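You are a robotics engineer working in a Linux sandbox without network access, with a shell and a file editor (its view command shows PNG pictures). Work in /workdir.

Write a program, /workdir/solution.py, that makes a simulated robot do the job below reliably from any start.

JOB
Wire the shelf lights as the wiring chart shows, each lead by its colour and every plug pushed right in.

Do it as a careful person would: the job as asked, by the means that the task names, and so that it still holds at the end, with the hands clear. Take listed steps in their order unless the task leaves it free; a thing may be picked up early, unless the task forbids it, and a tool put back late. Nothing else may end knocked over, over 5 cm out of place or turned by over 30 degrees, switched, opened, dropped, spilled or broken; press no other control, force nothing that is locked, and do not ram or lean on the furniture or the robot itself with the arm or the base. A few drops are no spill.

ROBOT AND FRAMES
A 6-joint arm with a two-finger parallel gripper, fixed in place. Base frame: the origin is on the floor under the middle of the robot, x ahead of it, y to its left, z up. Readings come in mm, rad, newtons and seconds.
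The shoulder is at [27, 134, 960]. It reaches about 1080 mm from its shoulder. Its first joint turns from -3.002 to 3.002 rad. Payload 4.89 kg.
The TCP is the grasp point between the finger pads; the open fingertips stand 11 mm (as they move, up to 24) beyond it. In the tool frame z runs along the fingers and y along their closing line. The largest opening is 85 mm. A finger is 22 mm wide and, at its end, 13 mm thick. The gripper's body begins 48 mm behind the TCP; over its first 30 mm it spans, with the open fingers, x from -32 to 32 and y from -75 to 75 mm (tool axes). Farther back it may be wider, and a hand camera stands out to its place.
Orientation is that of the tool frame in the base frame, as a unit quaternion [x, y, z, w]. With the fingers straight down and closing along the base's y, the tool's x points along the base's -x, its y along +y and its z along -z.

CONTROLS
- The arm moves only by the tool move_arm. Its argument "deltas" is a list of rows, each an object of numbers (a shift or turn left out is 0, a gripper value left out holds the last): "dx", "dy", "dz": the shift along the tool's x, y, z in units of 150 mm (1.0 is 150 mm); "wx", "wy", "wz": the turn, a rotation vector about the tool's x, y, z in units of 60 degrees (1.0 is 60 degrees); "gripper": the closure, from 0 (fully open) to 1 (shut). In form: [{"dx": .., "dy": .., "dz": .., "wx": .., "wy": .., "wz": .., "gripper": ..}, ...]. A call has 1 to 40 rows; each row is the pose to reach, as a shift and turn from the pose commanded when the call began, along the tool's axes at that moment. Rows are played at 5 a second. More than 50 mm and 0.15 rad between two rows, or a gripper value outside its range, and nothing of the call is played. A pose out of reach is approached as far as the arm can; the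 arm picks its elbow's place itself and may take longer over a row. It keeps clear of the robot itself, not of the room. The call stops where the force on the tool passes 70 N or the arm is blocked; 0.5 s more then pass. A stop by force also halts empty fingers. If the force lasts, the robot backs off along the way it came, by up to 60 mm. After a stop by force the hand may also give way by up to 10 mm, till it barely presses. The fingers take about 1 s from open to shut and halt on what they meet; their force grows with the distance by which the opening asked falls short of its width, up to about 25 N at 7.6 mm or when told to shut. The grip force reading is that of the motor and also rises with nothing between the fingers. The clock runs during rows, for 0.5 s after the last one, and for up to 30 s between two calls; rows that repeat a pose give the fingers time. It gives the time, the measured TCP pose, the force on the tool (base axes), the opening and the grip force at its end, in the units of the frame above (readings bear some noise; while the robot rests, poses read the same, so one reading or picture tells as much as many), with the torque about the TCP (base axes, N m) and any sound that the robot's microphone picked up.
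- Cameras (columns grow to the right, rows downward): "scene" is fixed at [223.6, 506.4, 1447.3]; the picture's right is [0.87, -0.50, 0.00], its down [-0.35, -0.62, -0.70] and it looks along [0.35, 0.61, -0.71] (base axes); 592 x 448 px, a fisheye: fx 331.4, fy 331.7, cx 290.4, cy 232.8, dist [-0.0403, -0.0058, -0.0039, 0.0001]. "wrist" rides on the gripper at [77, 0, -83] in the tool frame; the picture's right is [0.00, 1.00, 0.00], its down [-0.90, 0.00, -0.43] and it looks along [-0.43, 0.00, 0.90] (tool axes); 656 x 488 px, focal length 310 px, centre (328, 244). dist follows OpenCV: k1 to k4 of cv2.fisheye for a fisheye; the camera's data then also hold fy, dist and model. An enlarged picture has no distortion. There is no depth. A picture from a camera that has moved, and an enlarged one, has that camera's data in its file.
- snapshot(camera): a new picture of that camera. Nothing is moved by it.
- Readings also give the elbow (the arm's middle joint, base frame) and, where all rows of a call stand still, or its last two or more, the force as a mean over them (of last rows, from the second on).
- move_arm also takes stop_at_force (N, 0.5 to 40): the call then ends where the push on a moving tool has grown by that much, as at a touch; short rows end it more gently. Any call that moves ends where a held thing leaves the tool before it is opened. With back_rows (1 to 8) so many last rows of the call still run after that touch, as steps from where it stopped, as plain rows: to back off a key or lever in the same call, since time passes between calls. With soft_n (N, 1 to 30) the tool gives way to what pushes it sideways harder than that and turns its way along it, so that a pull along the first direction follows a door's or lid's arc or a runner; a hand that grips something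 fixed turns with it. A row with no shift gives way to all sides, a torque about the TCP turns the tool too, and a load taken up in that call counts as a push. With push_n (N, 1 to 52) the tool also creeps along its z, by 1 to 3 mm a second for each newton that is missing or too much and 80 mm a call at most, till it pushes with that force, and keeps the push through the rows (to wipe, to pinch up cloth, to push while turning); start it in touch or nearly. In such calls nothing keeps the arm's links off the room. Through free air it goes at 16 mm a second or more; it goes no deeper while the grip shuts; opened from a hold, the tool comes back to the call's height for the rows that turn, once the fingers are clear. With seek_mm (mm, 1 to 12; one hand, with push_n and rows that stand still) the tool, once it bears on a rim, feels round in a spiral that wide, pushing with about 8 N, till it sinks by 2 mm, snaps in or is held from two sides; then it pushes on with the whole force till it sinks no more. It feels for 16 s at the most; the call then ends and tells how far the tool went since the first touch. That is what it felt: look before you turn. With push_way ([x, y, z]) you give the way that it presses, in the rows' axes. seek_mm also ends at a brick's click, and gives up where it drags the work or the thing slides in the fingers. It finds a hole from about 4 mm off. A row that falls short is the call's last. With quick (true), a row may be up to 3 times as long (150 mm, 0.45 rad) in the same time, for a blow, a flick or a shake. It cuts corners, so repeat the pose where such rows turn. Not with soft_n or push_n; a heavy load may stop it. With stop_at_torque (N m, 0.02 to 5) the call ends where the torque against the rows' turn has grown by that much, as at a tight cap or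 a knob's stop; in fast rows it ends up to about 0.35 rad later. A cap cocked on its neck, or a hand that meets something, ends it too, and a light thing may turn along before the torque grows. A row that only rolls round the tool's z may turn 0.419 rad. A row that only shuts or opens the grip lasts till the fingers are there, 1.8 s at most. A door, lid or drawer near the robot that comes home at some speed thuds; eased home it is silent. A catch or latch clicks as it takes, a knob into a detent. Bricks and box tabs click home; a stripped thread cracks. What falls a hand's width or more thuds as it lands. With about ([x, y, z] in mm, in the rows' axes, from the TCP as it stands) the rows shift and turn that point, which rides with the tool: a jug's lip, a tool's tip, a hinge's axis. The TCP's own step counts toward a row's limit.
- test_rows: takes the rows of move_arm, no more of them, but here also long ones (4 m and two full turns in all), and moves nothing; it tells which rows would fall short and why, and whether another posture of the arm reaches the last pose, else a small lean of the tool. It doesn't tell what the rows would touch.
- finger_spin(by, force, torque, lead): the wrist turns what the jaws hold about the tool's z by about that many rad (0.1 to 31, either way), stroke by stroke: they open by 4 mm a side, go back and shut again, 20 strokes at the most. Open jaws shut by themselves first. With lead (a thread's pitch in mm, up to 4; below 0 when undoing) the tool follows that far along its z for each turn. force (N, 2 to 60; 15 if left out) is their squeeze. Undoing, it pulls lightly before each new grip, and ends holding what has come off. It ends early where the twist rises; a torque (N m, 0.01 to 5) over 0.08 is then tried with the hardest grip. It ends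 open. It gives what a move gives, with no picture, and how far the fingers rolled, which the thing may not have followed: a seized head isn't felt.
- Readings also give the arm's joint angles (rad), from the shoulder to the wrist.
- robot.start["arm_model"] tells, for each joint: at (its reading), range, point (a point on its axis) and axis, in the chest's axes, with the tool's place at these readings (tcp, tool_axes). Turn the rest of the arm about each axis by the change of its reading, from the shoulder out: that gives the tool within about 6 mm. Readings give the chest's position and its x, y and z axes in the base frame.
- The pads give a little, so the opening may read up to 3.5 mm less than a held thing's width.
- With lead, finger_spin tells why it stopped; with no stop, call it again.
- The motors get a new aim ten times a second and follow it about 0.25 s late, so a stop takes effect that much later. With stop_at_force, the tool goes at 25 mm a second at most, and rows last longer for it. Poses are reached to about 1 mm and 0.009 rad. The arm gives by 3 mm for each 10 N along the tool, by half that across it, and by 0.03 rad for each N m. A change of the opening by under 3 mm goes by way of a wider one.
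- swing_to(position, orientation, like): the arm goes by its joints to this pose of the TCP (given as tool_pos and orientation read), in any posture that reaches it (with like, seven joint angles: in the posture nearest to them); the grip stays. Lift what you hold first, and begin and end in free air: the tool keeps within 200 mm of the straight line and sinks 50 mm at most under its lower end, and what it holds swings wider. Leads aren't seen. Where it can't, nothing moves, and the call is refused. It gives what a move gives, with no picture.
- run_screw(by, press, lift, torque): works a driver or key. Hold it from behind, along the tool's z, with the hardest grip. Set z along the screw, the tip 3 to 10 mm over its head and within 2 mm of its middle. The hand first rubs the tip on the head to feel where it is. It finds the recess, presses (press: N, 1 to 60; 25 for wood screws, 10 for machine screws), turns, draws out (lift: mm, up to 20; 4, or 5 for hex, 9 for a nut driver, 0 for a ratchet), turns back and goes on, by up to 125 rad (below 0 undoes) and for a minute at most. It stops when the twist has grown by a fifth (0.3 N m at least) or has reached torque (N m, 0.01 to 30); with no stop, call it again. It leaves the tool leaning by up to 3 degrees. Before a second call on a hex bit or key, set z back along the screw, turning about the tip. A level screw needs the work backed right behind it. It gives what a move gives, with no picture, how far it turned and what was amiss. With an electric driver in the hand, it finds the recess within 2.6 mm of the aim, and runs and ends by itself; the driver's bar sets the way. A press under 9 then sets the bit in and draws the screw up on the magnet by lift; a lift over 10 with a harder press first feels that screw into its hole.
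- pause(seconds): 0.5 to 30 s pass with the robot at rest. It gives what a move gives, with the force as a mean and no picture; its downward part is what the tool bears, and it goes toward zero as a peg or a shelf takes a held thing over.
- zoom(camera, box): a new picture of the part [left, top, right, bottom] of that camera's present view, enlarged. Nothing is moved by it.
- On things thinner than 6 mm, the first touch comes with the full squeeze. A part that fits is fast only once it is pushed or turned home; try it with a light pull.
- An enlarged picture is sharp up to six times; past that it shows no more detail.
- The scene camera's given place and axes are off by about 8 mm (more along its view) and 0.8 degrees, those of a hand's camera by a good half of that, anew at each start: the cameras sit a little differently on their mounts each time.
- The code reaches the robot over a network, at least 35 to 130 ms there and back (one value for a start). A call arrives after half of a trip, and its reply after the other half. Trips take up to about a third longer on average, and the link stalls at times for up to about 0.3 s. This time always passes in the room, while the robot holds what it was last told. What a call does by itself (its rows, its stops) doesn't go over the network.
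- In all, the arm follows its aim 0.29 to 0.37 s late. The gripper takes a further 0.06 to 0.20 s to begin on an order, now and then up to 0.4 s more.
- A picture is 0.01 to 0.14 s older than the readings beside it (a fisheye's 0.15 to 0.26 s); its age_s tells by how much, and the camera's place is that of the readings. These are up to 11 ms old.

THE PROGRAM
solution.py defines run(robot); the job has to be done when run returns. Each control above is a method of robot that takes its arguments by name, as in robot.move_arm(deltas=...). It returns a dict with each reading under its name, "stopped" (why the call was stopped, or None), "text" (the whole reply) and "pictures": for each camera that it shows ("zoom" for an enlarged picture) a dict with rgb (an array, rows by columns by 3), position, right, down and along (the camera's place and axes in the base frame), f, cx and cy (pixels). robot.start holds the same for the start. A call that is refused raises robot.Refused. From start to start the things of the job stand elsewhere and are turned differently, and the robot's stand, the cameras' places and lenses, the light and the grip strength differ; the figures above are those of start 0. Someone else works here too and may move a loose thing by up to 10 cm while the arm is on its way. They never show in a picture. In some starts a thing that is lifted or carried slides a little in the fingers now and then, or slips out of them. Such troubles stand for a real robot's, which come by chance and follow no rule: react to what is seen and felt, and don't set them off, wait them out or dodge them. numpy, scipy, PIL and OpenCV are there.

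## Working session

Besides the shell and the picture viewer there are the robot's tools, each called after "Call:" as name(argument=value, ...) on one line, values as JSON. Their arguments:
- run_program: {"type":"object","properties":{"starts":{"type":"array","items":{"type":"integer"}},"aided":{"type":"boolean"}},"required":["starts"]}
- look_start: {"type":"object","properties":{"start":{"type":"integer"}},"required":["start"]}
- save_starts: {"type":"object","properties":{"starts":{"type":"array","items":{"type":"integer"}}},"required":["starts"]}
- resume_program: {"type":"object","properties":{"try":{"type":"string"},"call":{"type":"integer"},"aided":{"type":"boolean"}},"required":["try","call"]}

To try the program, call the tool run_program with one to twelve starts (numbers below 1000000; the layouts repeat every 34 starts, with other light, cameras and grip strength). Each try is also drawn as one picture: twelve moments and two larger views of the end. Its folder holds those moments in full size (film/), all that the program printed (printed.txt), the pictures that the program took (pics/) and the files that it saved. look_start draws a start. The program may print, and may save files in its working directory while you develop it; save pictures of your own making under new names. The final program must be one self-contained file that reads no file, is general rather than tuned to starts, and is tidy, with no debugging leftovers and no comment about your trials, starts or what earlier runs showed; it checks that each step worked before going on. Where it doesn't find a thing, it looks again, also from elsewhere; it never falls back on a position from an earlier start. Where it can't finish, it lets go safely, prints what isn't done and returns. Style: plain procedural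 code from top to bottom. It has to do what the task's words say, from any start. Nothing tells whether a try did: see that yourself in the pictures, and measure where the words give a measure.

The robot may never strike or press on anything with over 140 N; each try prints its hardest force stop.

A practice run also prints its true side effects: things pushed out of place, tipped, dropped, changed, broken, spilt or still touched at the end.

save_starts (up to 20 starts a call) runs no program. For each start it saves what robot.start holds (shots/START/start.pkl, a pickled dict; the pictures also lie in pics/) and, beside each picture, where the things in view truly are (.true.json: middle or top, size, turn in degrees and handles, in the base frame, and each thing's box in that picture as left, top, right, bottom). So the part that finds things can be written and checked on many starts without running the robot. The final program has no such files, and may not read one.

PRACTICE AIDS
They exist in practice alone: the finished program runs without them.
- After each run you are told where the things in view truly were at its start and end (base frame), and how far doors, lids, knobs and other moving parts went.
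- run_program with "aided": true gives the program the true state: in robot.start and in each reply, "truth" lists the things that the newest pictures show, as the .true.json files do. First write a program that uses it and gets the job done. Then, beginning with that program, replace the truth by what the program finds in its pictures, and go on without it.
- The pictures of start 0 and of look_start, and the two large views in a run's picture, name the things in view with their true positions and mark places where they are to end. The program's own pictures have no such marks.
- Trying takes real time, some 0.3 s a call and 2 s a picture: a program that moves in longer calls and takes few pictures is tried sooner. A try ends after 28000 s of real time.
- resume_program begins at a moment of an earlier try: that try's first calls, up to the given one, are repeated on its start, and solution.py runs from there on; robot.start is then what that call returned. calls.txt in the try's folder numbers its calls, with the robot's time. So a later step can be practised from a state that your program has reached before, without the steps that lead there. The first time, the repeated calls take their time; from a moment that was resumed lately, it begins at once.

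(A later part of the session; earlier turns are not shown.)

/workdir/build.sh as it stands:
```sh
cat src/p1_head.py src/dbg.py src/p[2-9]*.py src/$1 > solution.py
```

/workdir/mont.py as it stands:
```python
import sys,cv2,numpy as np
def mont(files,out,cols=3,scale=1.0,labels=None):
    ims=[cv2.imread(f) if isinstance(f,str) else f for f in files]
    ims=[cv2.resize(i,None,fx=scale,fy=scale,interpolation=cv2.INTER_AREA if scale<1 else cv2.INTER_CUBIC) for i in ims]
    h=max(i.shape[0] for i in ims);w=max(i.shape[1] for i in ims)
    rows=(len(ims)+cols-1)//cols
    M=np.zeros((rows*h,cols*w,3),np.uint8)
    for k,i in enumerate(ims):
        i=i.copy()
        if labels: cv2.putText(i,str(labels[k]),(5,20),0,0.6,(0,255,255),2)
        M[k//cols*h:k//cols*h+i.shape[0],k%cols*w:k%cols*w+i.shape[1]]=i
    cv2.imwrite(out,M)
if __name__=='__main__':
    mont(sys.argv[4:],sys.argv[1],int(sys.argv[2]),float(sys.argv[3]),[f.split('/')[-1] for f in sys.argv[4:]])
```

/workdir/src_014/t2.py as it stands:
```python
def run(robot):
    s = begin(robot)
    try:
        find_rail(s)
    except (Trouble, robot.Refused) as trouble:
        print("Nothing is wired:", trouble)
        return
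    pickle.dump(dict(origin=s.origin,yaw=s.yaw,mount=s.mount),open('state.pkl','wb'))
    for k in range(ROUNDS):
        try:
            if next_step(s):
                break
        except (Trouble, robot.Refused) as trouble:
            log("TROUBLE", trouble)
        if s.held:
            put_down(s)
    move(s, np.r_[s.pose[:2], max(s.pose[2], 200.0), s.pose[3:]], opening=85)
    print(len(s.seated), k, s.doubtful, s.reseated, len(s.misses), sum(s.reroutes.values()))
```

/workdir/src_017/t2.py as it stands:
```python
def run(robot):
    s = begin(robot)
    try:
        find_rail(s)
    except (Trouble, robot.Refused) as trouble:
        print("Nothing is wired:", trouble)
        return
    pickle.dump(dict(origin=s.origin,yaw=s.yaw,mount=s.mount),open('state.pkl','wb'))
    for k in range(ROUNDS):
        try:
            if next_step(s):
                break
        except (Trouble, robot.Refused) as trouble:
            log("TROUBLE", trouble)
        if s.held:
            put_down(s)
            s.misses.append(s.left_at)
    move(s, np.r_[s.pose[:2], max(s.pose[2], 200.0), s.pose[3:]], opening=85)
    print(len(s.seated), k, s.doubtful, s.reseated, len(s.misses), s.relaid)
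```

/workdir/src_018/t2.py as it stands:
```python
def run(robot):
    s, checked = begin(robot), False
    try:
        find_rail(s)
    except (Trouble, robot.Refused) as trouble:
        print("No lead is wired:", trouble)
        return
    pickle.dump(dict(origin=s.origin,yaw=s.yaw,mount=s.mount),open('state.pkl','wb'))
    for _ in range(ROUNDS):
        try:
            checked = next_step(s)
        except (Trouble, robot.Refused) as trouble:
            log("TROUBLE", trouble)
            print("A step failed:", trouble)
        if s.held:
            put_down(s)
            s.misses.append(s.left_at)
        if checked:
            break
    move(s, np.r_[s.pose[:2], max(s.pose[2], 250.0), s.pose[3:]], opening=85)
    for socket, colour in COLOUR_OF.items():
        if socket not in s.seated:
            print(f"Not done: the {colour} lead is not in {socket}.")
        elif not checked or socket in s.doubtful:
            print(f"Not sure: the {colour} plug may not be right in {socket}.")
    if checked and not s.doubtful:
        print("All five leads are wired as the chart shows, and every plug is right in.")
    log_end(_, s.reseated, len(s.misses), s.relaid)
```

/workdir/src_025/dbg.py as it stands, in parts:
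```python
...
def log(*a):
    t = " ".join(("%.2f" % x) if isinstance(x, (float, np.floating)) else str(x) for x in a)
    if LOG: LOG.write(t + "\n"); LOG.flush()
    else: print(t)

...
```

```bash
cd /workdir && cat > drags.py <<'EOF'
import glob,re,sys
from mont import mont
fs=[];labs=[]
for d in sorted(glob.glob(f'runs/{sys.argv[1]}_*')):
    try: L=open(d+'/log.txt').read().split('\n')
    except: continue
    n=0
    for i,l in enumerate(L):
        if l.startswith('SURVEY'): n=int(l.split()[1])
        if l.startswith('PINCH') and '[' in l:
            print(d[5:],n,re.sub(r'\s+',' ',' | '.join(x for x in L[i:i+5] if re.match(r'PINCH|  (shut|drag|HALT|down)',x)).replace('np.float64','')))
            fs+= [f'{d}/map{n:02d}.jpg',f'{d}/map{n+1:02d}.jpg']; labs+=[d[5:]+' %d'%n,'after']
if fs: mont(fs,'v/a.jpg',4,0.62,labs)
EOF
python drags.py 027
```

```text
027_start680 3 PINCH yellow [ 109.59 -202.52 8.3 ] ((-31.148557712387777), (0.0)) | shut 3.00 [0. 1.3 0.1] clearance 1.00 None | drag [ 138.78 -148.82 8.3 ] [ -3.78 -21.18 0. 0. 0. ]
027_start680 8 PINCH red [ 271.02 -128.02 8.3 ] ((-2.964146312100942), (0.0)) | shut 3.10 [-0.2 0.3 0.9] clearance 1.00 None | drag [274.45 -59.42 8.3 ] [ 35.55 -30.58 0. 0. 0. ]
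027_start687 3 PINCH yellow [ 54.12 -173.74 8.3 ] ((-22.277381327301697), (0.0)) | shut 3.10 [-0.8 0.4 0.5] clearance 1.00 None | drag [ 75.4 -117. 8.3] [-10.4 -18. 0. 0. 0. ]
027_start687 6 PINCH yellow [ 129.74 -201.79 8.3 ] ((-23.08130032799877), (0.0)) | shut 3.30 [-0.2 -0.5 -0.1] clearance 1.00 None | drag [ 150.01 -145.78 8.3 ] [ -0.01 -24.22 0. 0. 0. ]
027_start691 5 PINCH yellow [ 71.94 -198.04 8.3 ] ((15.98166737038808), (0.0)) | shut 3.30 [-0.78 -0.21 -0.6 ] clearance 1.00 None | drag [ 53.52 -140.86 8.3 ] [ -3.52 -24.14 0. 0. 0. ]
027_start691 6 PINCH blue [ -16.53 -140.15 8.3 ] ((-10.95515069040135), (0.0)) | shut 3.10 [ 0.99 -0.71 -0.1 ] clearance 1.00 None | drag [ -3.42 -81.11 8.3 ] [-26.58 -8.89 0. 0. 0. ]
027_start706 3 PINCH yellow [ 89.15 -159.73 8.3 ] ((0.6918399208479503), (0.0)) | shut 3.10 [ 0.6 -0.1 0.8] clearance 1.00 None | drag [ 86.32 -100.98 8.3 ] [-26.32 -24.02 0. 0. 0. ]
027_start706 6 PINCH yellow [ 166.97 -151.86 8.3 ] ((7.850532393408154), (0.0)) | shut 2.90 [ 0.5 -0.2 1.3] clearance 1.00 None | drag [164.15 -92.53 8.3 ] [ 0.85 -77.47 0. 0. 0. ]
```

View /workdir/v/a.jpg

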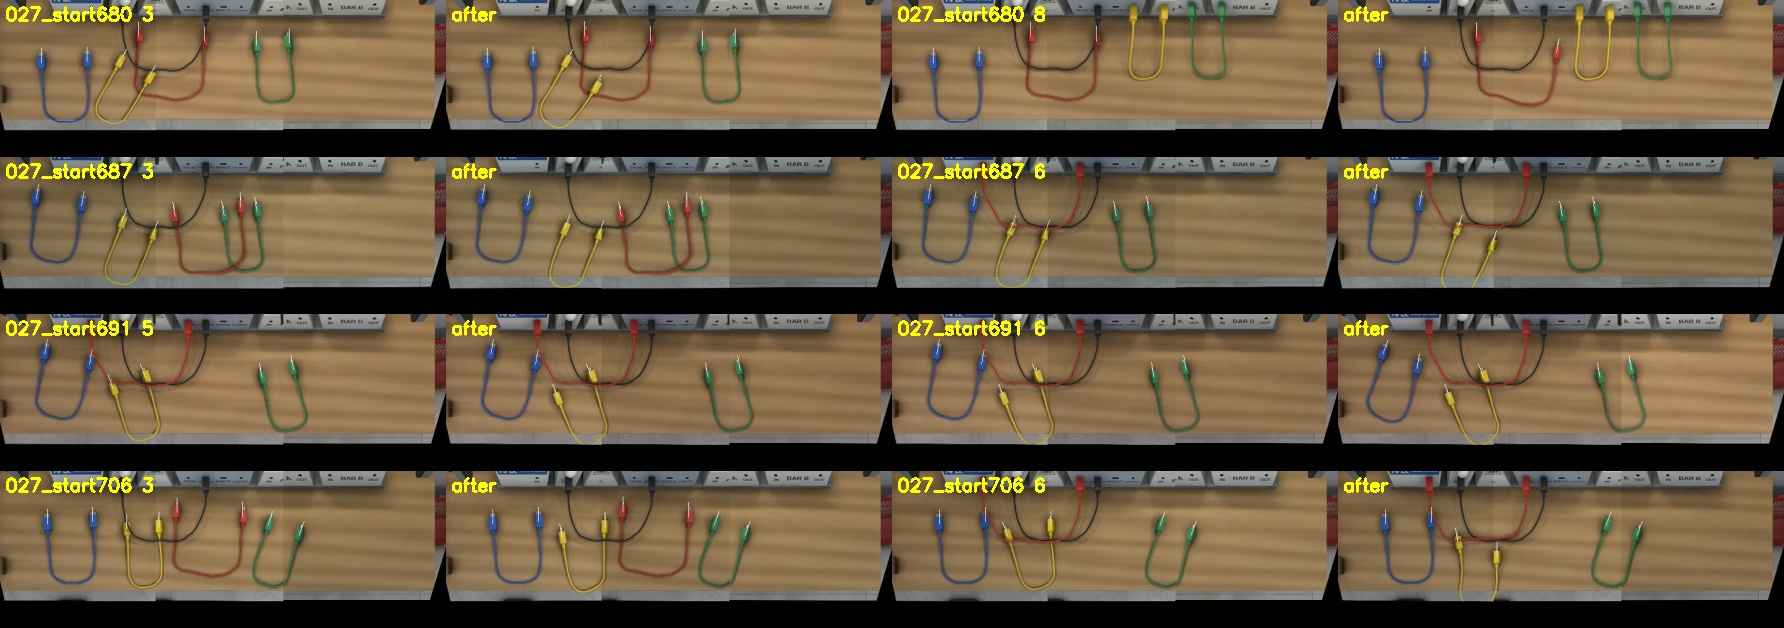

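```bash
cd /workdir && sh build.sh t2.py && python -m py_compile solution.py && grep -c pref solution.py
```

```text
0
```

Call:
run_program(starts=[715,749,783,817,741,775,747,740])

```text
start 715: the program ran to its end; ended at 813 s after 356 calls; force stops 1, the hardest at 70 N; side effects: none; picture: runs/028_start715/film.png
truly, at the start (base frame, mm): red lead middle [352.0, 492.0, 746.0]; red plug middle [377.0, 524.0, 748.0], turned -82.0 degrees; red plug middle [446.0, 598.0, 747.0], turned -19.0 degrees; black lead middle [761.0, 530.0, 743.0]; black plug middle [670.0, 609.0, 747.0], turned 16.0 degrees; black plug middle [797.0, 645.0, 747.0], turned 16.0 degrees; blue lead middle [1.0, 522.0, 743.0]; yellow lead middle [233.0, 459.0, 744.0]; green lead middle [439.0, 551.0, 743.0]; green plug middle [505.0, 625.0, 747.0], turned -17.0 degrees
truly, at the end (base frame, mm): red lead middle [209.0, 595.0, 765.0]; red plug middle [85.0, 683.0, 784.0], turned 0.0 degrees; red plug middle [328.0, 683.0, 784.0], turned 0.0 degrees; black lead middle [260.0, 598.0, 763.0]; black plug middle [153.0, 685.0, 784.0], turned 0.0 degrees; black plug middle [366.0, 685.0, 784.0], turned 0.0 degrees; blue lead middle [322.0, 597.0, 760.0]; blue plug middle [240.0, 682.0, 784.0], turned 0.0 degrees; blue plug middle [404.0, 682.0, 784.0], turned 0.0 degrees; yellow lead middle [473.0, 596.0, 763.0]; yellow plug middle [442.0, 683.0, 784.0], turned 0.0 degrees; yellow plug middle [507.0, 683.0, 784.0], turned 0.0 degrees; green lead middle [636.0, 596.0, 762.0]; green plug middle [603.0, 683.0, 784.0], turned 0.0 degrees; green plug middle [667.0, 683.0, 784.0], turned 0.0 degrees; wiring chart middle [390.0, 947.0, 953.0], turned 0.0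 degrees
All five leads are wired as the chart shows, and every plug is right in.
14 [] 3 ['yellow']

start 749: the program ran to its end; ended at 854 s after 374 calls; force stops 0; side effects: none; picture: runs/028_start749/film.png
truly, at the start (base frame, mm): red lead middle [352.0, 492.0, 746.0]; red plug middle [377.0, 524.0, 748.0], turned -82.0 degrees; red plug middle [447.0, 598.0, 747.0], turned -19.0 degrees; black lead middle [761.0, 530.0, 743.0]; black plug middle [670.0, 609.0, 747.0], turned 16.0 degrees; black plug middle [797.0, 645.0, 747.0], turned 16.0 degrees; blue lead middle [2.0, 522.0, 743.0]; blue plug middle [-3.0, 632.0, 747.0], turned -27.0 degrees; blue plug middle [94.0, 582.0, 747.0], turned -27.0 degrees; yellow lead middle [233.0, 459.0, 744.0]; yellow plug middle [154.0, 527.0, 747.0], turned 32.0 degrees; yellow plug middle [205.0, 533.0, 748.0], turned 53.0 degrees; green lead middle [439.0, 551.0, 743.0]; green plug middle [428.0, 649.0, 747.0], turned -17.0 degrees; green plug middle [505.0, 625.0, 747.0], turned -17.0 degrees; wiring chart middle [390.0, 947.0, 953.0], turned 0.0 degrees
truly, at the end (base frame, mm): red lead middle [209.0, 595.0, 764.0]; red plug middle [85.0, 683.0, 784.0], turned 0.0 degrees; red plug middle [328.0, 683.0, 784.0], turned 0.0 degrees; black lead middle [261.0, 598.0, 763.0]; black plug middle [153.0, 685.0, 784.0], turned 0.0 degrees; black plug middle [366.0, 685.0, 784.0], turned 0.0 degrees; blue lead middle [322.0, 597.0, 760.0]; blue plug middle [240.0, 682.0, 784.0], turned 0.0 degrees; blue plug middle [404.0, 682.0, 784.0], turned 0.0 degrees; yellow lead middle [473.0, 596.0, 763.0]; yellow plug middle [442.0, 683.0, 784.0], turned 0.0 degrees; yellow plug middle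 [507.0, 683.0, 784.0], turned 0.0 degrees; green lead middle [634.0, 596.0, 762.0]; green plug middle [603.0, 683.0, 784.0], turned 0.0 degrees; green plug middle [667.0, 683.0, 784.0], turned 0.0 degrees; wiring chart middle [390.0, 947.0, 953.0], turned 0.0 degrees
All five leads are wired as the chart shows, and every plug is right in.
15 [] 3 ['yellow']

start 783: the program ran to its end; ended at 742 s after 306 calls; force stops 0; side effects: none; picture: runs/028_start783/film.png
truly, at the start (base frame, mm): red lead middle [352.0, 492.0, 746.0]; red plug middle [377.0, 524.0, 748.0], turned -82.0 degrees; red plug middle [446.0, 598.0, 747.0], turned -19.0 degrees; black lead middle [761.0, 530.0, 743.0]; black plug middle [670.0, 609.0, 747.0], turned 16.0 degrees; blue lead middle [1.0, 522.0, 743.0]; blue plug middle [-3.0, 632.0, 747.0], turned -27.0 degrees; blue plug middle [94.0, 582.0, 747.0], turned -27.0 degrees; yellow lead middle [233.0, 459.0, 744.0]; yellow plug middle [154.0, 527.0, 747.0], turned 32.0 degrees; yellow plug middle [204.0, 533.0, 748.0], turned 53.0 degrees; green lead middle [439.0, 551.0, 743.0]; green plug middle [428.0, 649.0, 747.0], turned -17.0 degrees; green plug middle [505.0, 625.0, 747.0], turned -17.0 degrees; bottle cap middle [-188.0, 590.0, 910.0], turned -105.0 degrees
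truly, at the end (base frame, mm): red lead middle [206.0, 596.0, 762.0]; red plug middle [85.0, 683.0, 784.0], turned 0.0 degrees; red plug middle [328.0, 683.0, 784.0], turned 0.0 degrees; black lead middle [261.0, 597.0, 763.0]; black plug middle [153.0, 685.0, 784.0], turned 1.0 degrees; black plug middle [366.0, 685.0, 784.0], turned 0.0 degrees; blue lead middle [323.0, 597.0, 760.0]; blue plug middle [240.0, 682.0, 784.0], turned 0.0 degrees; blue plug middle [404.0, 682.0, 784.0], turned 0.0 degrees; yellow lead middle [472.0, 596.0, 763.0]; yellow plug middle [442.0, 683.0, 784.0], turned 0.0 degrees; yellow plug middle [507.0, 683.0, 784.0], turned 0.0 degrees; green lead middle [636.0, 596.0, 762.0]; green plug middle [603.0, 683.0, 784.0], turned 0.0 degrees; green plug middle [667.0, 683.0, 784.0], turned 0.0 degrees; wiring chart middle [390.0, 947.0, 953.0], turned 0.0 degrees
All five leads are wired as the chart shows, and every plug is right in.
10 [] 0 []

start 817: the program ran to its end; ended at 852 s after 372 calls; force stops 0; side effects: none; picture: runs/028_start817/film.png
truly, at the start (base frame, mm): red lead middle [352.0, 492.0, 746.0]; red plug middle [377.0, 524.0, 748.0], turned -82.0 degrees; red plug middle [447.0, 598.0, 747.0], turned -19.0 degrees; black lead middle [761.0, 530.0, 743.0]; black plug middle [670.0, 609.0, 747.0], turned 16.0 degrees; black plug middle [797.0, 645.0, 747.0], turned 16.0 degrees; blue lead middle [2.0, 522.0, 743.0]; blue plug middle [-3.0, 632.0, 747.0], turned -27.0 degrees; blue plug middle [94.0, 582.0, 747.0], turned -27.0 degrees; yellow lead middle [233.0, 459.0, 744.0]; yellow plug middle [154.0, 527.0, 747.0], turned 32.0 degrees; yellow plug middle [205.0, 533.0, 748.0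], turned 53.0 degrees; green lead middle [439.0, 551.0, 743.0]; green plug middle [428.0, 649.0, 747.0], turned -17.0 degrees; green plug middle [505.0, 625.0, 747.0], turned -17.0 degrees
truly, at the end (base frame, mm): red lead middle [209.0, 595.0, 765.0]; red plug middle [85.0, 683.0, 784.0], turned 0.0 degrees; red plug middle [328.0, 683.0, 784.0], turned 0.0 degrees; black lead middle [260.0, 598.0, 763.0]; black plug middle [153.0, 685.0, 784.0], turned 0.0 degrees; black plug middle [366.0, 685.0, 784.0], turned 0.0 degrees; blue lead middle [322.0, 597.0, 760.0]; blue plug middle [240.0, 682.0, 784.0], turned 0.0 degrees; blue plug middle [404.0, 682.0, 784.0], turned 0.0 degrees; yellow lead middle [473.0, 596.0, 763.0]; yellow plug middle [442.0, 683.0, 784.0], turned 0.0 degrees; yellow plug middle [507.0, 683.0, 784.0], turned 0.0 degrees; green lead middle [634.0, 596.0, 763.0]; green plug middle [603.0, 683.0, 784.0], turned 0.0 degrees; green plug middle [667.0, 683.0, 784.0], turned 0.0 degrees; wiring chart middle [390.0, 947.0, 953.0], turned 0.0 degrees
All five leads are wired as the chart shows, and every plug is right in.
15 [] 3 ['yellow']

start 741: the program ran to its end; ended at 720 s after 309 calls; force stops 0; side effects: none; picture: runs/028_start741/film.png
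truly, at the start (base frame, mm): red lead middle [428.0, 497.0, 743.0]; red plug middle [340.0, 592.0, 747.0], turned 5.0 degrees; red plug middle [500.0, 605.0, 747.0], turned 5.0 degrees; black lead middle [795.0, 442.0, 743.0]; black plug middle [690.0, 501.0, 747.0], turned 27.0 degrees; black plug middle [808.0, 561.0, 747.0], turned 27.0 degrees; blue lead middle [140.0, 483.0, 743.0]; blue plug middle [57.0, 555.0, 747.0], turned 19.0 degrees; blue plug middle [161.0, 592.0, 747.0], turned 19.0 degrees; yellow lead middle [340.0, 427.0, 744.0]; yellow plug middle [283.0, 508.0, 747.0], turned 12.0 degrees; yellow plug middle [361.0, 525.0, 748.0], turned 12.0 degrees; green lead middle [450.0, 398.0, 741.0]; green plug middle [460.0, 496.0, 748.0], turned -30.0 degrees; green plug middle [529.0, 456.0, 747.0], turned -30.0 degrees
truly, at the end (base frame, mm): red lead middle [255.0, 548.0, 758.0]; red plug middle [135.0, 633.0, 784.0], turned 0.0 degrees; red plug middle [378.0, 633.0, 784.0], turned 0.0 degrees; black lead middle [311.0, 549.0, 760.0]; black plug middle [203.0, 635.0, 784.0], turned 0.0 degrees; black plug middle [416.0, 635.0, 784.0], turned 0.0 degrees; blue lead middle [371.0, 546.0, 761.0]; blue plug middle [290.0, 632.0, 784.0], turned 0.0 degrees; blue plug middle [454.0, 632.0, 784.0], turned 0.0 degrees; yellow lead middle [523.0, 546.0, 763.0]; yellow plug middle [492.0, 633.0, 784.0], turned 0.0 degrees; yellow plug middle [557.0, 633.0, 784.0], turned 0.0 degrees; green lead middle [686.0, 546.0, 763.0]; green plug middle [653.0, 633.0, 784.0], turned 0.0 degrees; green plug middle [717.0, 633.0, 784.0], turned 0.0 degrees; wiring chart middle [425.0, 889.0, 953.0], turned -1.0 degrees
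All five leads are wired as the chart shows, and every plug is right in.
10 [] 0 []

start 775: the program ran to its end; ended at 742 s after 308 calls; force stops 0; side effects: none; picture: runs/028_start775/film.png
truly, at the start (base frame, mm): red lead middle [428.0, 497.0, 743.0]; red plug middle [340.0, 592.0, 747.0], turned 5.0 degrees; red plug middle [500.0, 605.0, 747.0], turned 5.0 degrees; black lead middle [795.0, 442.0, 743.0]; black plug middle [690.0, 502.0, 747.0], turned 27.0 degrees; black plug middle [808.0, 561.0, 747.0], turned 27.0 degrees; blue lead middle [140.0, 483.0, 743.0]; blue plug middle [57.0, 555.0, 747.0], turned 19.0 degrees; blue plug middle [160.0, 592.0, 747.0], turned 19.0 degrees; yellow lead middle [340.0, 427.0, 744.0]; yellow plug middle [283.0, 508.0, 747.0], turned 12.0 degrees; yellow plug middle [361.0, 525.0, 748.0], turned 12.0 degrees; green lead middle [450.0, 398.0, 741.0]; green plug middle [460.0, 496.0, 748.0], turned -30.0 degrees; green plug middle [529.0, 456.0, 747.0], turned -30.0 degrees; bottle cap middle [-138.0, 540.0, 910.0], turned -105.0 degrees
truly, at the end (base frame, mm): red lead middle [257.0, 548.0, 757.0]; red plug middle [135.0, 633.0, 784.0], turned 0.0 degrees; red plug middle [378.0, 633.0, 784.0], turned 0.0 degrees; black lead middle [311.0, 548.0, 763.0]; black plug middle [203.0, 635.0, 784.0], turned 0.0 degrees; black plug middle [416.0, 635.0, 784.0], turned 0.0 degrees; blue lead middle [371.0, 546.0, 761.0]; blue plug middle [290.0, 632.0, 784.0], turned 0.0 degrees; blue plug middle [454.0, 632.0, 784.0], turned 0.0 degrees; yellow lead middle [523.0, 546.0, 763.0]; yellow plug middle [492.0, 633.0, 784.0], turned 0.0 degrees; yellow plug middle [557.0, 633.0,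 784.0], turned 0.0 degrees; green lead middle [686.0, 546.0, 763.0]; green plug middle [653.0, 633.0, 784.0], turned 0.0 degrees; green plug middle [717.0, 633.0, 784.0], turned 0.0 degrees; wiring chart middle [425.0, 889.0, 953.0], turned -1.0 degrees
All five leads are wired as the chart shows, and every plug is right in.
10 [] 0 []

start 747: the program ran to its end; ended at 835 s after 365 calls; force stops 0; side effects: none; picture: runs/028_start747/film.png
truly, at the start (base frame, mm): red lead middle [532.0, 515.0, 743.0]; red plug middle [407.0, 550.0, 747.0], turned 37.0 degrees; red plug middle [536.0, 645.0, 747.0], turned 37.0 degrees; black lead middle [717.0, 489.0, 743.0]; black plug middle [622.0, 564.0, 747.0], turned 19.0 degrees; black plug middle [747.0, 606.0, 747.0], turned 19.0 degrees; blue lead middle [110.0, 517.0, 743.0]; blue plug middle [109.0, 627.0, 747.0], turned -29.0 degrees; blue plug middle [205.0, 573.0, 747.0], turned -29.0 degrees; yellow lead middle [323.0, 477.0, 743.0]; yellow plug middle [260.0, 554.0, 747.0], turned 16.0 degrees; yellow plug middle [337.0, 576.0, 747.0], turned 16.0 degrees; green lead middle [655.0, 561.0, 746.0]; green plug middle [623.0, 650.0, 747.0], turned -1.0 degrees; green plug middle [703.0, 648.0, 747.0], turned -1.0 degrees
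truly, at the end (base frame, mm): red lead middle [308.0, 596.0, 762.0]; red plug middle [185.0, 683.0, 784.0], turned 0.0 degrees; red plug middle [428.0, 683.0, 784.0], turned 0.0 degrees; black lead middle [354.0, 600.0, 759.0]; black plug middle [253.0, 685.0, 784.0], turned 0.0 degrees; black plug middle [466.0, 685.0, 784.0], turned 45.0 degrees; blue lead middle [422.0, 596.0, 761.0]; blue plug middle [340.0, 682.0, 784.0], turned 0.0 degrees; blue plug middle [504.0, 682.0, 784.0], turned 0.0 degrees; yellow lead middle [573.0, 596.0, 763.0]; yellow plug middle [542.0, 683.0, 784.0], turned 0.0 degrees; yellow plug middle [607.0, 683.0, 784.0], turned 0.0 degrees; green lead middle [727.0, 599.0, 762.0]; green plug middle [703.0, 683.0, 784.0], turned 0.0 degrees; green plug middle [767.0, 683.0, 784.0], turned 0.0 degrees; wiring chart middle [504.0, 939.0, 953.0], turned 1.0 degrees
All five leads are wired as the chart shows, and every plug is right in.
14 [] 1 ['yellow', 'yellow', 'yellow']

start 740: the program ran to its end; ended at 694 s after 305 calls; force stops 0; side effects: none; picture: runs/028_start740/film.png
truly, at the start (base frame, mm): red lead middle [415.0, 480.0, 743.0]; red plug middle [343.0, 588.0, 747.0], turned -5.0 degrees; red plug middle [503.0, 575.0, 747.0], turned -4.0 degrees; black lead middle [797.0, 412.0, 742.0]; black plug middle [692.0, 471.0, 747.0], turned 28.0 degrees; black plug middle [809.0, 532.0, 747.0], turned 28.0 degrees; blue lead middle [90.0, 466.0, 743.0]; blue plug middle [140.0, 565.0, 747.0], turned 3.0 degrees; yellow lead middle [265.0, 459.0, 743.0]; yellow plug middle [221.0, 547.0, 747.0], turned 3.0 degrees; yellow plug middle [300.0, 552.0, 747.0], turned 3.0 degrees; green lead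 middle [575.0, 458.0, 743.0]; green plug middle [563.0, 556.0, 747.0], turned -17.0 degrees; green plug middle [640.0, 533.0, 747.0], turned -17.0 degrees
truly, at the end (base frame, mm): red lead middle [257.0, 548.0, 758.0]; red plug middle [135.0, 633.0, 784.0], turned 0.0 degrees; red plug middle [378.0, 633.0, 784.0], turned 0.0 degrees; black lead middle [308.0, 549.0, 762.0]; black plug middle [203.0, 635.0, 784.0], turned 0.0 degrees; black plug middle [416.0, 635.0, 784.0], turned 0.0 degrees; blue lead middle [371.0, 545.0, 764.0]; blue plug middle [290.0, 632.0, 784.0], turned 0.0 degrees; blue plug middle [454.0, 632.0, 784.0], turned 0.0 degrees; yellow lead middle [525.0, 546.0, 763.0]; yellow plug middle [492.0, 633.0, 784.0], turned 0.0 degrees; yellow plug middle [557.0, 633.0, 784.0], turned 0.0 degrees; green lead middle [686.0, 546.0, 763.0]; green plug middle [653.0, 633.0, 784.0], turned 0.0 degrees; green plug middle [717.0, 633.0, 784.0], turned 0.0 degrees; wiring chart middle [440.0, 897.0, 953.0], turned 0.0 degrees
All five leads are wired as the chart shows, and every plug is right in.
10 [] 0 []
```

```bash
cd /workdir && grep -n "HALT" runs/028_*/log.txt | sed -e 's/  */ /g' | cut -c1-260; n=$(grep -n "HALT" runs/028_start715/log.txt | grep -v "grown\|touch" | head -1 | cut -d: -f1); echo line $n; grep -vE "loose (green|blue|black)|  push " runs/028_start715/log.txt | sed -e 's/np.float64//g; s/  */ /g' | grep -n "" | grep -B28 -A14 "HALT" | cut -c1-200 | head -120; python drags.py 028
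```

```text
runs/028_start715/log.txt:174: HALT stopped in row 3: the force on the tool changed by as much as was asked; the commanded pose now lies on the row's line, as far along as the tool got t 584.40 tcp [ 169.77 -163.9 41.52] to [ 169.66 -163.84 31.4 73.97 24.85] F
runs/028_start715/log.txt:188: HALT stopped in row 4: the force on the tool changed by as much as was asked; the commanded pose now lies on the row's line, as far along as the tool got t 606.40 tcp [ 186.76 -139.09 34.02] to [ 186.24 -139.81 31.4 101.55 23.72]
runs/028_start715/log.txt:202: HALT stopped in row 3: the force on the tool passed its limit at 70 N (the readings are from after the stop); the commanded pose is now the measured one t 629.10 tcp [ 169.07 -164.2 41.32] to [ 169.89 -163.95 31.4 73.35 24.38] F 
runs/028_start747/log.txt:42: HALT stopped in row 7: the force on the tool changed by as much as was asked; the commanded pose now lies on the row's line, as far along as the tool got t 151.80 tcp [ 600.01 -133.17 35.68] to [ 600.12 -133.29 28.79 0. 6.45] F [0
runs/028_start749/log.txt:188: HALT stopped in row 3: the force on the tool changed by as much as was asked; the commanded pose now lies on the row's line, as far along as the tool got t 625.10 tcp [ 167.98 -162.42 41.09] to [ 167.57 -162.19 27.74 72.43 24.17]
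runs/028_start749/log.txt:202: HALT stopped in row 4: the force on the tool changed by as much as was asked; the commanded pose now lies on the row's line, as far along as the tool got t 646.80 tcp [ 186.49 -139.23 34.89] to [ 185.47 -139.32 31.4 99.01 23.68] 
runs/028_start749/log.txt:216: HALT stopped in row 3: the force on the tool changed by as much as was asked; the commanded pose now lies on the row's line, as far along as the tool got t 668.70 tcp [ 168.78 -162.12 40.89] to [ 167.64 -162.62 27.49 71.5 24.73] 
runs/028_start775/log.txt:1: HALT row 4 (row 4: the arm would meet the robot's body; short by 30.0 mm and 0.07 rad) t 3.30 tcp [137.8 383.7 404. ] to [318.2 318.2 480. -45. 10. ] F [ 0.2 0.4 -0.2] w 85.30 {}
runs/028_start817/log.txt:187: HALT stopped in row 3: the force on the tool changed by as much as was asked; the commanded pose now lies on the row's line, as far along as the tool got t 624.50 tcp [ 170.16 -164.39 41.53] to [ 169.57 -164.54 31.4 72.14 24.47] 
runs/028_start817/log.txt:201: HALT stopped in row 4: the force on the tool changed by as much as was asked; the commanded pose now lies on the row's line, as far along as the tool got t 646.10 tcp [ 187.65 -141.07 34.83] to [ 188.31 -142.07 31.4 104.91 23.75]
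runs/028_start817/log.txt:215: HALT stopped in row 3: the force on the tool changed by as much as was asked; the commanded pose now lies on the row's line, as far along as the tool got t 668.50 tcp [ 169.36 -164.29 41.53] to [ 169.42 -164.42 31.4 72.23 24.57] 
line 174
85:FIRST green [419.9 -72.81 8.3 ]
86: near 22 c=[419.58 -72.12 7.98] hd=-17.3 pitch=2.0 roll=-0.1 seen=1.00 err=-1.00 sc=-1.00 cov 0.00
87: over 23 c=[419.56 -72.23 8.67] hd=-17.4 pitch=-0.3 roll=-0.0 seen=1.00 err=-1.00 sc=-1.00 grip [-17.37 24.72]
88: shut 14.70 [-0.4 0.3 -0.2] clearance 1.00 None
89: hoist ((455.0), (-185.0)) bar B IN bent -1 -1 [80, 0]
90: carried True None [ 419.21 -103.58 343.68] [-0.4 -0.3 0.1] 14.70
91: carried True None [ 587.73 -134.61 148.58] [ 0.6 -0.3 -0.7] 14.70
92: held 24 c=[ 583.44 -110.4 64. ] hd=0.3 pitch=-20.2 roll=-0.1 seen=1.00 err=-1.00 sc=-1.00 shift [0.33 0.06 0.45] w 14.70
93: hold [-0.9 -0.33 20.58] 25.34 room 4.41 reach 79.97
94: on top {('red', 'black'), ('yellow', 'blue')}
95: loose red []
96: loose yellow [([176.0, -142.0], 100, 0.87), ([162.0, -161.0], 70, 0.86)]
97:SURVEY 8 fits so far 24
98:SECOND green [ 468.99 -189.47 8.3 ] bar A OUT 528.90
99: near 25 c=[ 468.51 -189.62 8.16] hd=82.4 pitch=1.9 roll=0.0 seen=1.00 err=-1.00 sc=-1.00 cov 0.00
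100: over 26 c=[ 468.57 -189.73 8.63] hd=82.4 pitch=-1.3 roll=-0.4 seen=1.00 err=-1.00 sc=-1.00 grip [82.42 23.72]
101: shut 15.00 [ 0.3 -0.4 0.3] clearance 1.00 None
102: carried True None [ 492.94 -147.82 66.05] [-0.4 -0.1 -0.5] 15.00
103: held 27 c=[ 517.59 -112.11 62.62] hd=-0.1 pitch=-20.2 roll=0.3 seen=1.00 err=-1.00 sc=-1.00 shift [0.05 0.22 0.29] w 15.00
104: hold [-1.78 -0.05 22.24] 25.29 room 5.91 reach 126.33
105: on top {('red', 'black'), ('yellow', 'blue')}
106: loose red []
107: loose yellow [([175.0, -142.0], 100, 0.88), ([162.0, -161.0], 70, 0.87)]
108:SURVEY 9 fits so far 27
109:ORDER yellow [] 6.13 572.70
110:FIRST yellow [ 161.81 -161. 8.3 ]
111: near 28 c=[ 159.87 -160.98 8.46] hd=73.9 pitch=-0.0 roll=-1.8 seen=1.00 err=-1.00 sc=-1.00 cov 0.00
112: over 29 c=[ 159.97 -161.05 8.7 ] hd=74.0 pitch=-0.1 roll=-1.0 seen=1.00 err=-1.00 sc=-1.00 grip [73.97 24.85]
113: HALT stopped in row 3: the force on the tool changed by as much as was asked; the commanded pose now lies on the row's line, as far along as the tool got t 584.40 tcp [ 169.77 -163.9 41.52] to [ 
114: down stopped [ 0.11 -0.06 10.11] [0.5 0.2 0.4] stopped in row 3: the force on the tool changed by as much as was asked; the commanded pose now lies on the row's line, as far along as the tool got
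115: MISS
116: on top {('red', 'black'), ('yellow', 'blue')}
117: loose red []
118: loose yellow [([177.0, -142.0], 100, 0.89), ([160.0, -160.0], 70, 0.84)]
119:SURVEY 10 fits so far 29
120:ORDER yellow [] 10.20 593.70
121:FIRST yellow [ 176.72 -141.87 8.3 ]
122: near 30 c=[ 176.63 -141.7 8.47] hd=101.7 pitch=0.5 roll=-1.1 seen=0.99 err=-1.00 sc=-1.00 cov 0.00
123: over 31 c=[ 176.78 -141.75 8.79] hd=101.6 pitch=-1.3 roll=-0.4 seen=0.90 err=-1.00 sc=-1.00 grip [101.55 23.72]
124: HALT stopped in row 4: the force on the tool changed by as much as was asked; the commanded pose now lies on the row's line, as far along as the tool got t 606.40 tcp [ 186.76 -139.09 34.02] to [
125: down stopped [0.52 0.72 2.62] [0.6 0.3 2.1] stopped in row 4: the force on the tool changed by as much as was asked; the commanded pose now lies on the row's line, as far along as the tool got
126: MISS
127: on top {('yellow', 'blue')}
128: loose red []
129: loose yellow [([177.0, -142.0], 100, 0.84), ([160.0, -160.0], 70, 0.84)]
130:SURVEY 11 fits so far 31
131:ORDER yellow [] 11.23 616.50
132:FIRST yellow [ 160.42 -160.44 8.3 ]
133: near 32 c=[ 160.29 -161.05 8.56] hd=73.3 pitch=0.1 roll=0.1 seen=1.00 err=-1.00 sc=-1.00 cov 0.00
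134: over 33 c=[ 160.4 -161.11 8.87] hd=73.3 pitch=-0.6 roll=0.1 seen=1.00 err=-1.00 sc=-1.00 grip [73.35 24.38]
135: HALT stopped in row 3: the force on the tool passed its limit at 70 N (the readings are from after the stop); the commanded pose is now the measured one t 629.10 tcp [ 169.07 -164.2 41.32] to [ 1
136: down stopped [-0.81 -0.25 9.91] [ 0.3 -0.6 -1.1] stopped in row 3: the force on the tool passed its limit at 70 N (the readings are from after the stop); the commanded pose is now the measured on
137: MISS
138: on top {('red', 'black'), ('yellow', 'blue')}
139: loose red []
140: loose yellow [([176.0, -142.0], 100, 0.85), ([160.0, -160.0], 70, 0.82)]
141:SURVEY 12 fits so far 33
142:PINCH yellow [ 221.83 -180.53 8.3 ] ((70.05720751954993), (0.0))
143: shut 3.40 [-0.7 -0. 0.2] clearance 1.00 None
144: drag [ 176.16 -141.88 8.3 ] [ 3.84 -28.12 0. 0. 0. ]
145: on top {('red', 'blue')}
146: loose red []
147: loose yellow [([167.0, -184.0], 70, 0.99), ([175.0, -143.0], 90, 0.96)]
148:SURVEY 13 fits so far 33
149:ORDER yellow [] 6.13 662.40
028_start715 12 PINCH yellow [ 221.83 -180.53 8.3 ] ((70.05720751954993), (0.0)) | shut 3.40 [-0.7 -0. 0.2] clearance 1.00 None | drag [ 176.16 -141.88 8.3 ] [ 3.84 -28.12 0. 0. 0. ]
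028_start747 6 PINCH yellow [ 167.91 -180.15 8.3 ] ((18.98485389009694), (0.0)) | shut 2.40 [-0.3 -0.1 -0.8] clearance 1.00 None | drag [ 151.35 -122.38 8.3 ] [ -1.35 -47.62 0. 0. 0. ]
028_start747 9 PINCH yellow [ 168.64 -208.97 8.3 ] ((2.819196666995532), (0.0)) | shut 3.00 [ 0.9 -0.5 0.5] clearance 1.00 None | drag [ 165.93 -148.87 8.3 ] [ -0.93 -21.13 0. 0. 0. ]
028_start747 12 PINCH yellow [ 100.26 -192.4 8.3 ] ((-15.023538305164198), (0.0)) | shut 2.90 [-0.8 -0.3 0.4] clearance 1.00 None | drag [ 110.32 -131.88 8.3 ] [ -0.32 -38.12 0. 0. 0. ]
028_start749 13 PINCH yellow [ 219.75 -181.36 8.3 ] ((67.35647711252865), (0.0)) | shut 2.80 [-1.2 0.1 0.6] clearance 1.00 None | drag [ 176.16 -141.07 8.3 ] [ 3.84 -28.93 0. 0. 0. ]
028_start817 13 PINCH yellow [ 227.1 -183.63 8.3 ] ((69.23089583800405), (0.0)) | shut 3.40 [-0.5 0.4 0.1] clearance 1.00 None | drag [ 178.92 -143.94 8.3 ] [ 6.08 -26.06 0. 0. 0. ]
```

```bash
cd /workdir && python -c "
from mont import mont
r='runs/028_start715/'
mont([r+'fit028.jpg',r+'fit029.jpg',r+'fit030.jpg',r+'fit032.jpg',r+'map09.jpg',r+'map13.jpg'],'v/a.jpg',3,0.7,['28','29','30','32','m9','m13'])
"; grep -n "HALT" -A3 runs/028_start715/log.txt | sed -e 's/  */ /g; s/stopped in row.*got//; s/the force on the tool passed.*measured one//' | cut -c1-200; grep -h "HALT" runs/02[0-7]_*/log.txt runs/01[4-8]*/log.txt | sed -e 's/  */ /g; s/the force on the tool changed.*got//' | cut -c1-170
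```

```text
174: HALT  t 584.40 tcp [ 169.77 -163.9 41.52] to [ 169.66 -163.84 31.4 73.97 24.85] F [0.5 0.2 0.4] w 26.30 {'stop_at_force': 5.0}
175- down stopped [ 0.11 -0.06 10.11] [0.5 0.2 0.4] 
176- MISS
177- on top {('red', 'black'), ('yellow', 'blue')}
--
188: HALT  t 606.40 tcp [ 186.76 -139.09 34.02] to [ 186.24 -139.81 31.4 101.55 23.72] F [0.6 0.3 2.1] w 26.40 {'stop_at_force': 5.0}
189- down stopped [0.52 0.72 2.62] [0.6 0.3 2.1] 
190- MISS
191- on top {('yellow', 'blue')}
--
202: HALT stopped in row 3:  t 629.10 tcp [ 169.07 -164.2 41.32] to [ 169.89 -163.95 31.4 73.35 24.38] F [ 0.3 -0.6 -1.1] w 26.10 {'stop_at_force': 5.0}
203- down stopped [-0.81 -0.25 9.91] [ 0.3 -0.6 -1.1] stopped in row 3: 
204- MISS
205- on top {('red', 'black'), ('yellow', 'blue')}
 HALT row 5 (row 5: the arm would meet the robot's body; short by 28.0 mm and 0.052 rad) t 2.60 tcp [ 20.4 398.4 396.3] to [318.2 318.2 480. -45. 10. ] F [0.3 0. 1. ] w 8
 HALT row 2 (row 2: joint 3 at its end (1 is at the shoulder); short by 8.0 mm and 0.0 rad) t 832.10 tcp [582.61 -21.3 211.9 ] to [582. -20.48 250. 0. 4.5 ] F [-0.3 0.2 0
 HALT row 3 (row 3: joint 3 at its end (1 is at the shoulder); short by 30.0 mm and 0.0 rad) t 765.30 tcp [580.79 -20.12 218.77] to [582. -20.48 250. 0. 4.5 ] F [0.3 0. 1
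 HALT row 3 (row 3: joint 3 at its end (1 is at the shoulder); short by 30.0 mm and 0.0 rad) t 815.60 tcp [580.01 -20.32 220.59] to [582. -20.48 250. 0. 4.5 ] F [ 0.6 -0.
 HALT stopped in row 7:  t 147.00 tcp [ 604.25 -129.96 33.61] to [ 604.32 -130.01 28.9 0. 8.69] F [1.1 0.8 1. ] w 14.70 {'stop_at_force': 4.0}
 HALT stopped in row 7:  t 183.70 tcp [ 608.95 -133.26 28.71] to [ 609.22 -132.65 28.23 0. 20.42] F [0.5 0.5 0.6] w 14.70 {'stop_at_force': 4.0}
 HALT row 3 (row 3: joint 3 at its end (1 is at the shoulder); short by 30.0 mm and 0.0 rad) t 848.40 tcp [581.51 -22.14 218.28] to [582. -20.48 250. 0. 4.5 ] F [ 0. -0.4
 HALT stopped in row 4:  t 261.50 tcp [ 210.11 -155.51 26.27] to [ 209.75 -154.24 27.4 -42.73 24.73] F [ 0.3 -0. 0.8] w 25.90 {'stop_at_force': 5.0}
 HALT row 3 (row 3: joint 3 at its end (1 is at the shoulder); short by 31.0 mm and 0.0 rad) t 962.80 tcp [580.15 -21.56 218.77] to [582. -20.48 250. 0. 4.5 ] F [ 0.4 -0.
 HALT stopped in row 4:  t 66.30 tcp [ 305.51 -100.02 28.62] to [305.52 -99.46 28.13 0. 25.01] F [-0.2 -0.3 1.1] w 14.80 {'stop_at_force': 4.0}
 HALT stopped in row 4:  t 66.40 tcp [ 305.65 -101.08 28.24] to [ 305.41 -100.95 28.21 0. 25.18] F [0.6 0.3 0.8] w 14.80 {'stop_at_force': 4.0}
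 HALT stopped in row 5:  t 1368.60 tcp [ -1.69 -97.95 28.04] to [ -0.39 -98.31 26.99 0. 16.7 ] F [ 0.8 -0.2 0.4] w 14.60 {'stop_at_force': 4.0}
 HALT row 3 (row 3: joint 3 at its end (1 is at the shoulder); short by 30.0 mm and 0.0 rad) t 1566.00 tcp [582.27 -23.04 221.64] to [582. -20.48 250. 0. 4.5 ] F [ 0.9 -0
 HALT stopped in row 4:  t 64.80 tcp [ 304.73 -100.57 28.56] to [304.45 -99.6 27.83 0. 25.01] F [-0.2 0.3 -0.1] w 15.00 {'stop_at_force': 4.0}
 HALT stopped in row 4:  t 67.30 tcp [ 305.01 -100.68 28.46] to [ 305.07 -100.59 28.53 0. 25.08] F [ 0. -0.3 0.3] w 14.80 {'stop_at_force': 4.0}
 HALT row 4 (row 4: the arm would meet the robot's body; short by 35.0 mm and 0.07 rad) t 2.50 tcp [ 45.5 399.5 390.8] to [318.2 318.2 480. -45. 10. ] F [ 0.1 -0.2 -0.6] 
 HALT stopped in row 4:  t 70.30 tcp [ 305.16 -100.68 28.42] to [304.62 -99.64 28.02 0. 24.96] F [-0.2 0.3 1.1] w 15.20 {'stop_at_force': 4.0}
 HALT stopped in row 4:  t 70.40 tcp [ 305.57 -100.48 28.52] to [ 305.46 -100.67 28.35 0. 24.97] F [0.6 0.7 1. ] w 14.70 {'stop_at_force': 4.0}
 HALT stopped in row 4:  t 69.40 tcp [304.99 -98.62 28.4 ] to [305.35 -99.61 27.87 0. 25.06] F [0.5 0.5 0.6] w 14.90 {'stop_at_force': 4.0}
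 HALT row 4 (row 4: the arm would meet the robot's body; short by 35.0 mm and 0.07 rad) t 2.50 tcp [ 45.5 399.5 390.8] to [318.2 318.2 480. -45. 10. ] F [ 0.1 -0.2 -0.6] 
 HALT stopped in row 4:  t 69.80 tcp [ 306.97 -101.35 28.03] to [ 305.85 -101.1 26.91 0. 25.07] F [ 0.4 -0. 0.5] w 15.30 {'stop_at_force': 4.0}
 HALT row 4 (row 4: the arm would meet the robot's body; short by 30.0 mm and 0.07 rad) t 2.50 tcp [102.7 394.6 396.4] to [318.2 318.2 480. -45. 10. ] F [-0.4 0.6 0.6] w 
 HALT stopped in row 3:  t 435.80 tcp [ 202.49 -145.12 43.41] to [ 202.25 -144.28 31.39 121.56 26.26] F [-1.5 0.1 -0.6] w 26.40 {'stop_at_force': 5.0}
 HALT stopped in row 4:  t 463.10 tcp [ 202.99 -143.72 33.11] to [ 201.78 -144.08 31.4 122.78 25.38] F [-0.3 -0.3 2.2] w 27.20 {'stop_at_force': 5.0}
 HALT stopped in row 15:  t 643.50 tcp [ 269.02 -194.94 41.78] to [ 265.92 -195. 38.98 90. 29.99] F [-0.5 -0.2 0. ] w 2.20 {'stop_at_force': 6.0}
 HALT stopped in row 4:  t 649.20 tcp [ 254.62 -205.34 35.28] to [ 254.85 -206.18 27.78 0. 29.99] F [ 0.5 -0.5 -0.2] w 2.20 {'stop_at_force': 4.0}
 HALT stopped in row 7:  t 438.90 tcp [ 344.38 -132.21 28.84] to [ 344.03 -131.81 24.26 0. 13.81] F [-0.1 0.4 1. ] w 15.00 {'stop_at_force': 4.0}
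 HALT stopped in row 4:  t 617.70 tcp [ 159.91 -168.18 32.94] to [ 159.9 -168.26 31.4 67.85 24.5 ] F [ 0.5 -0.3 -0.5] w 26.50 {'stop_at_force': 5.0}
 HALT stopped in row 4:  t 136.00 tcp [ 294.05 -167.95 25.91] to [ 295.18 -167.51 27.44 69.03 24.43] F [ 0.3 -0. 0.6] w 25.80 {'stop_at_force': 5.0}
 HALT stopped in row 4:  t 262.90 tcp [ 210.35 -152.84 26.01] to [ 210.3 -152.31 27.4 -41.34 24.88] F [-0.5 -0.9 0.4] w 27.00 {'stop_at_force': 5.0}
 HALT stopped in row 4:  t 332.40 tcp [ -30.32 -101.08 27.31] to [ -30.25 -100.69 26.93 0. 24.8 ] F [-0. -0.71 0.6 ] w 18.00 {'stop_at_force': 4.0}
 HALT stopped in row 7:  t 152.10 tcp [ 521.34 -111.22 30.06] to [ 521.09 -111.04 25.67 0. 8.66] F [0.6 1. 0.5] w 15.20 {'stop_at_force': 4.0}
 HALT stopped in row 7:  t 148.70 tcp [ 603.79 -136.29 33.66] to [ 604.58 -136.3 30.13 0. 7.48] F [0. 0. 1.9] w 15.30 {'stop_at_force': 4.0}
 HALT stopped in row 4:  t 328.80 tcp [449.51 -82.9 26.56] to [449.52 -82.99 27.4 -1.78 25.26] F [ 0.21 -0.92 0.5 ] w 26.60 {'stop_at_force': 5.0}
```

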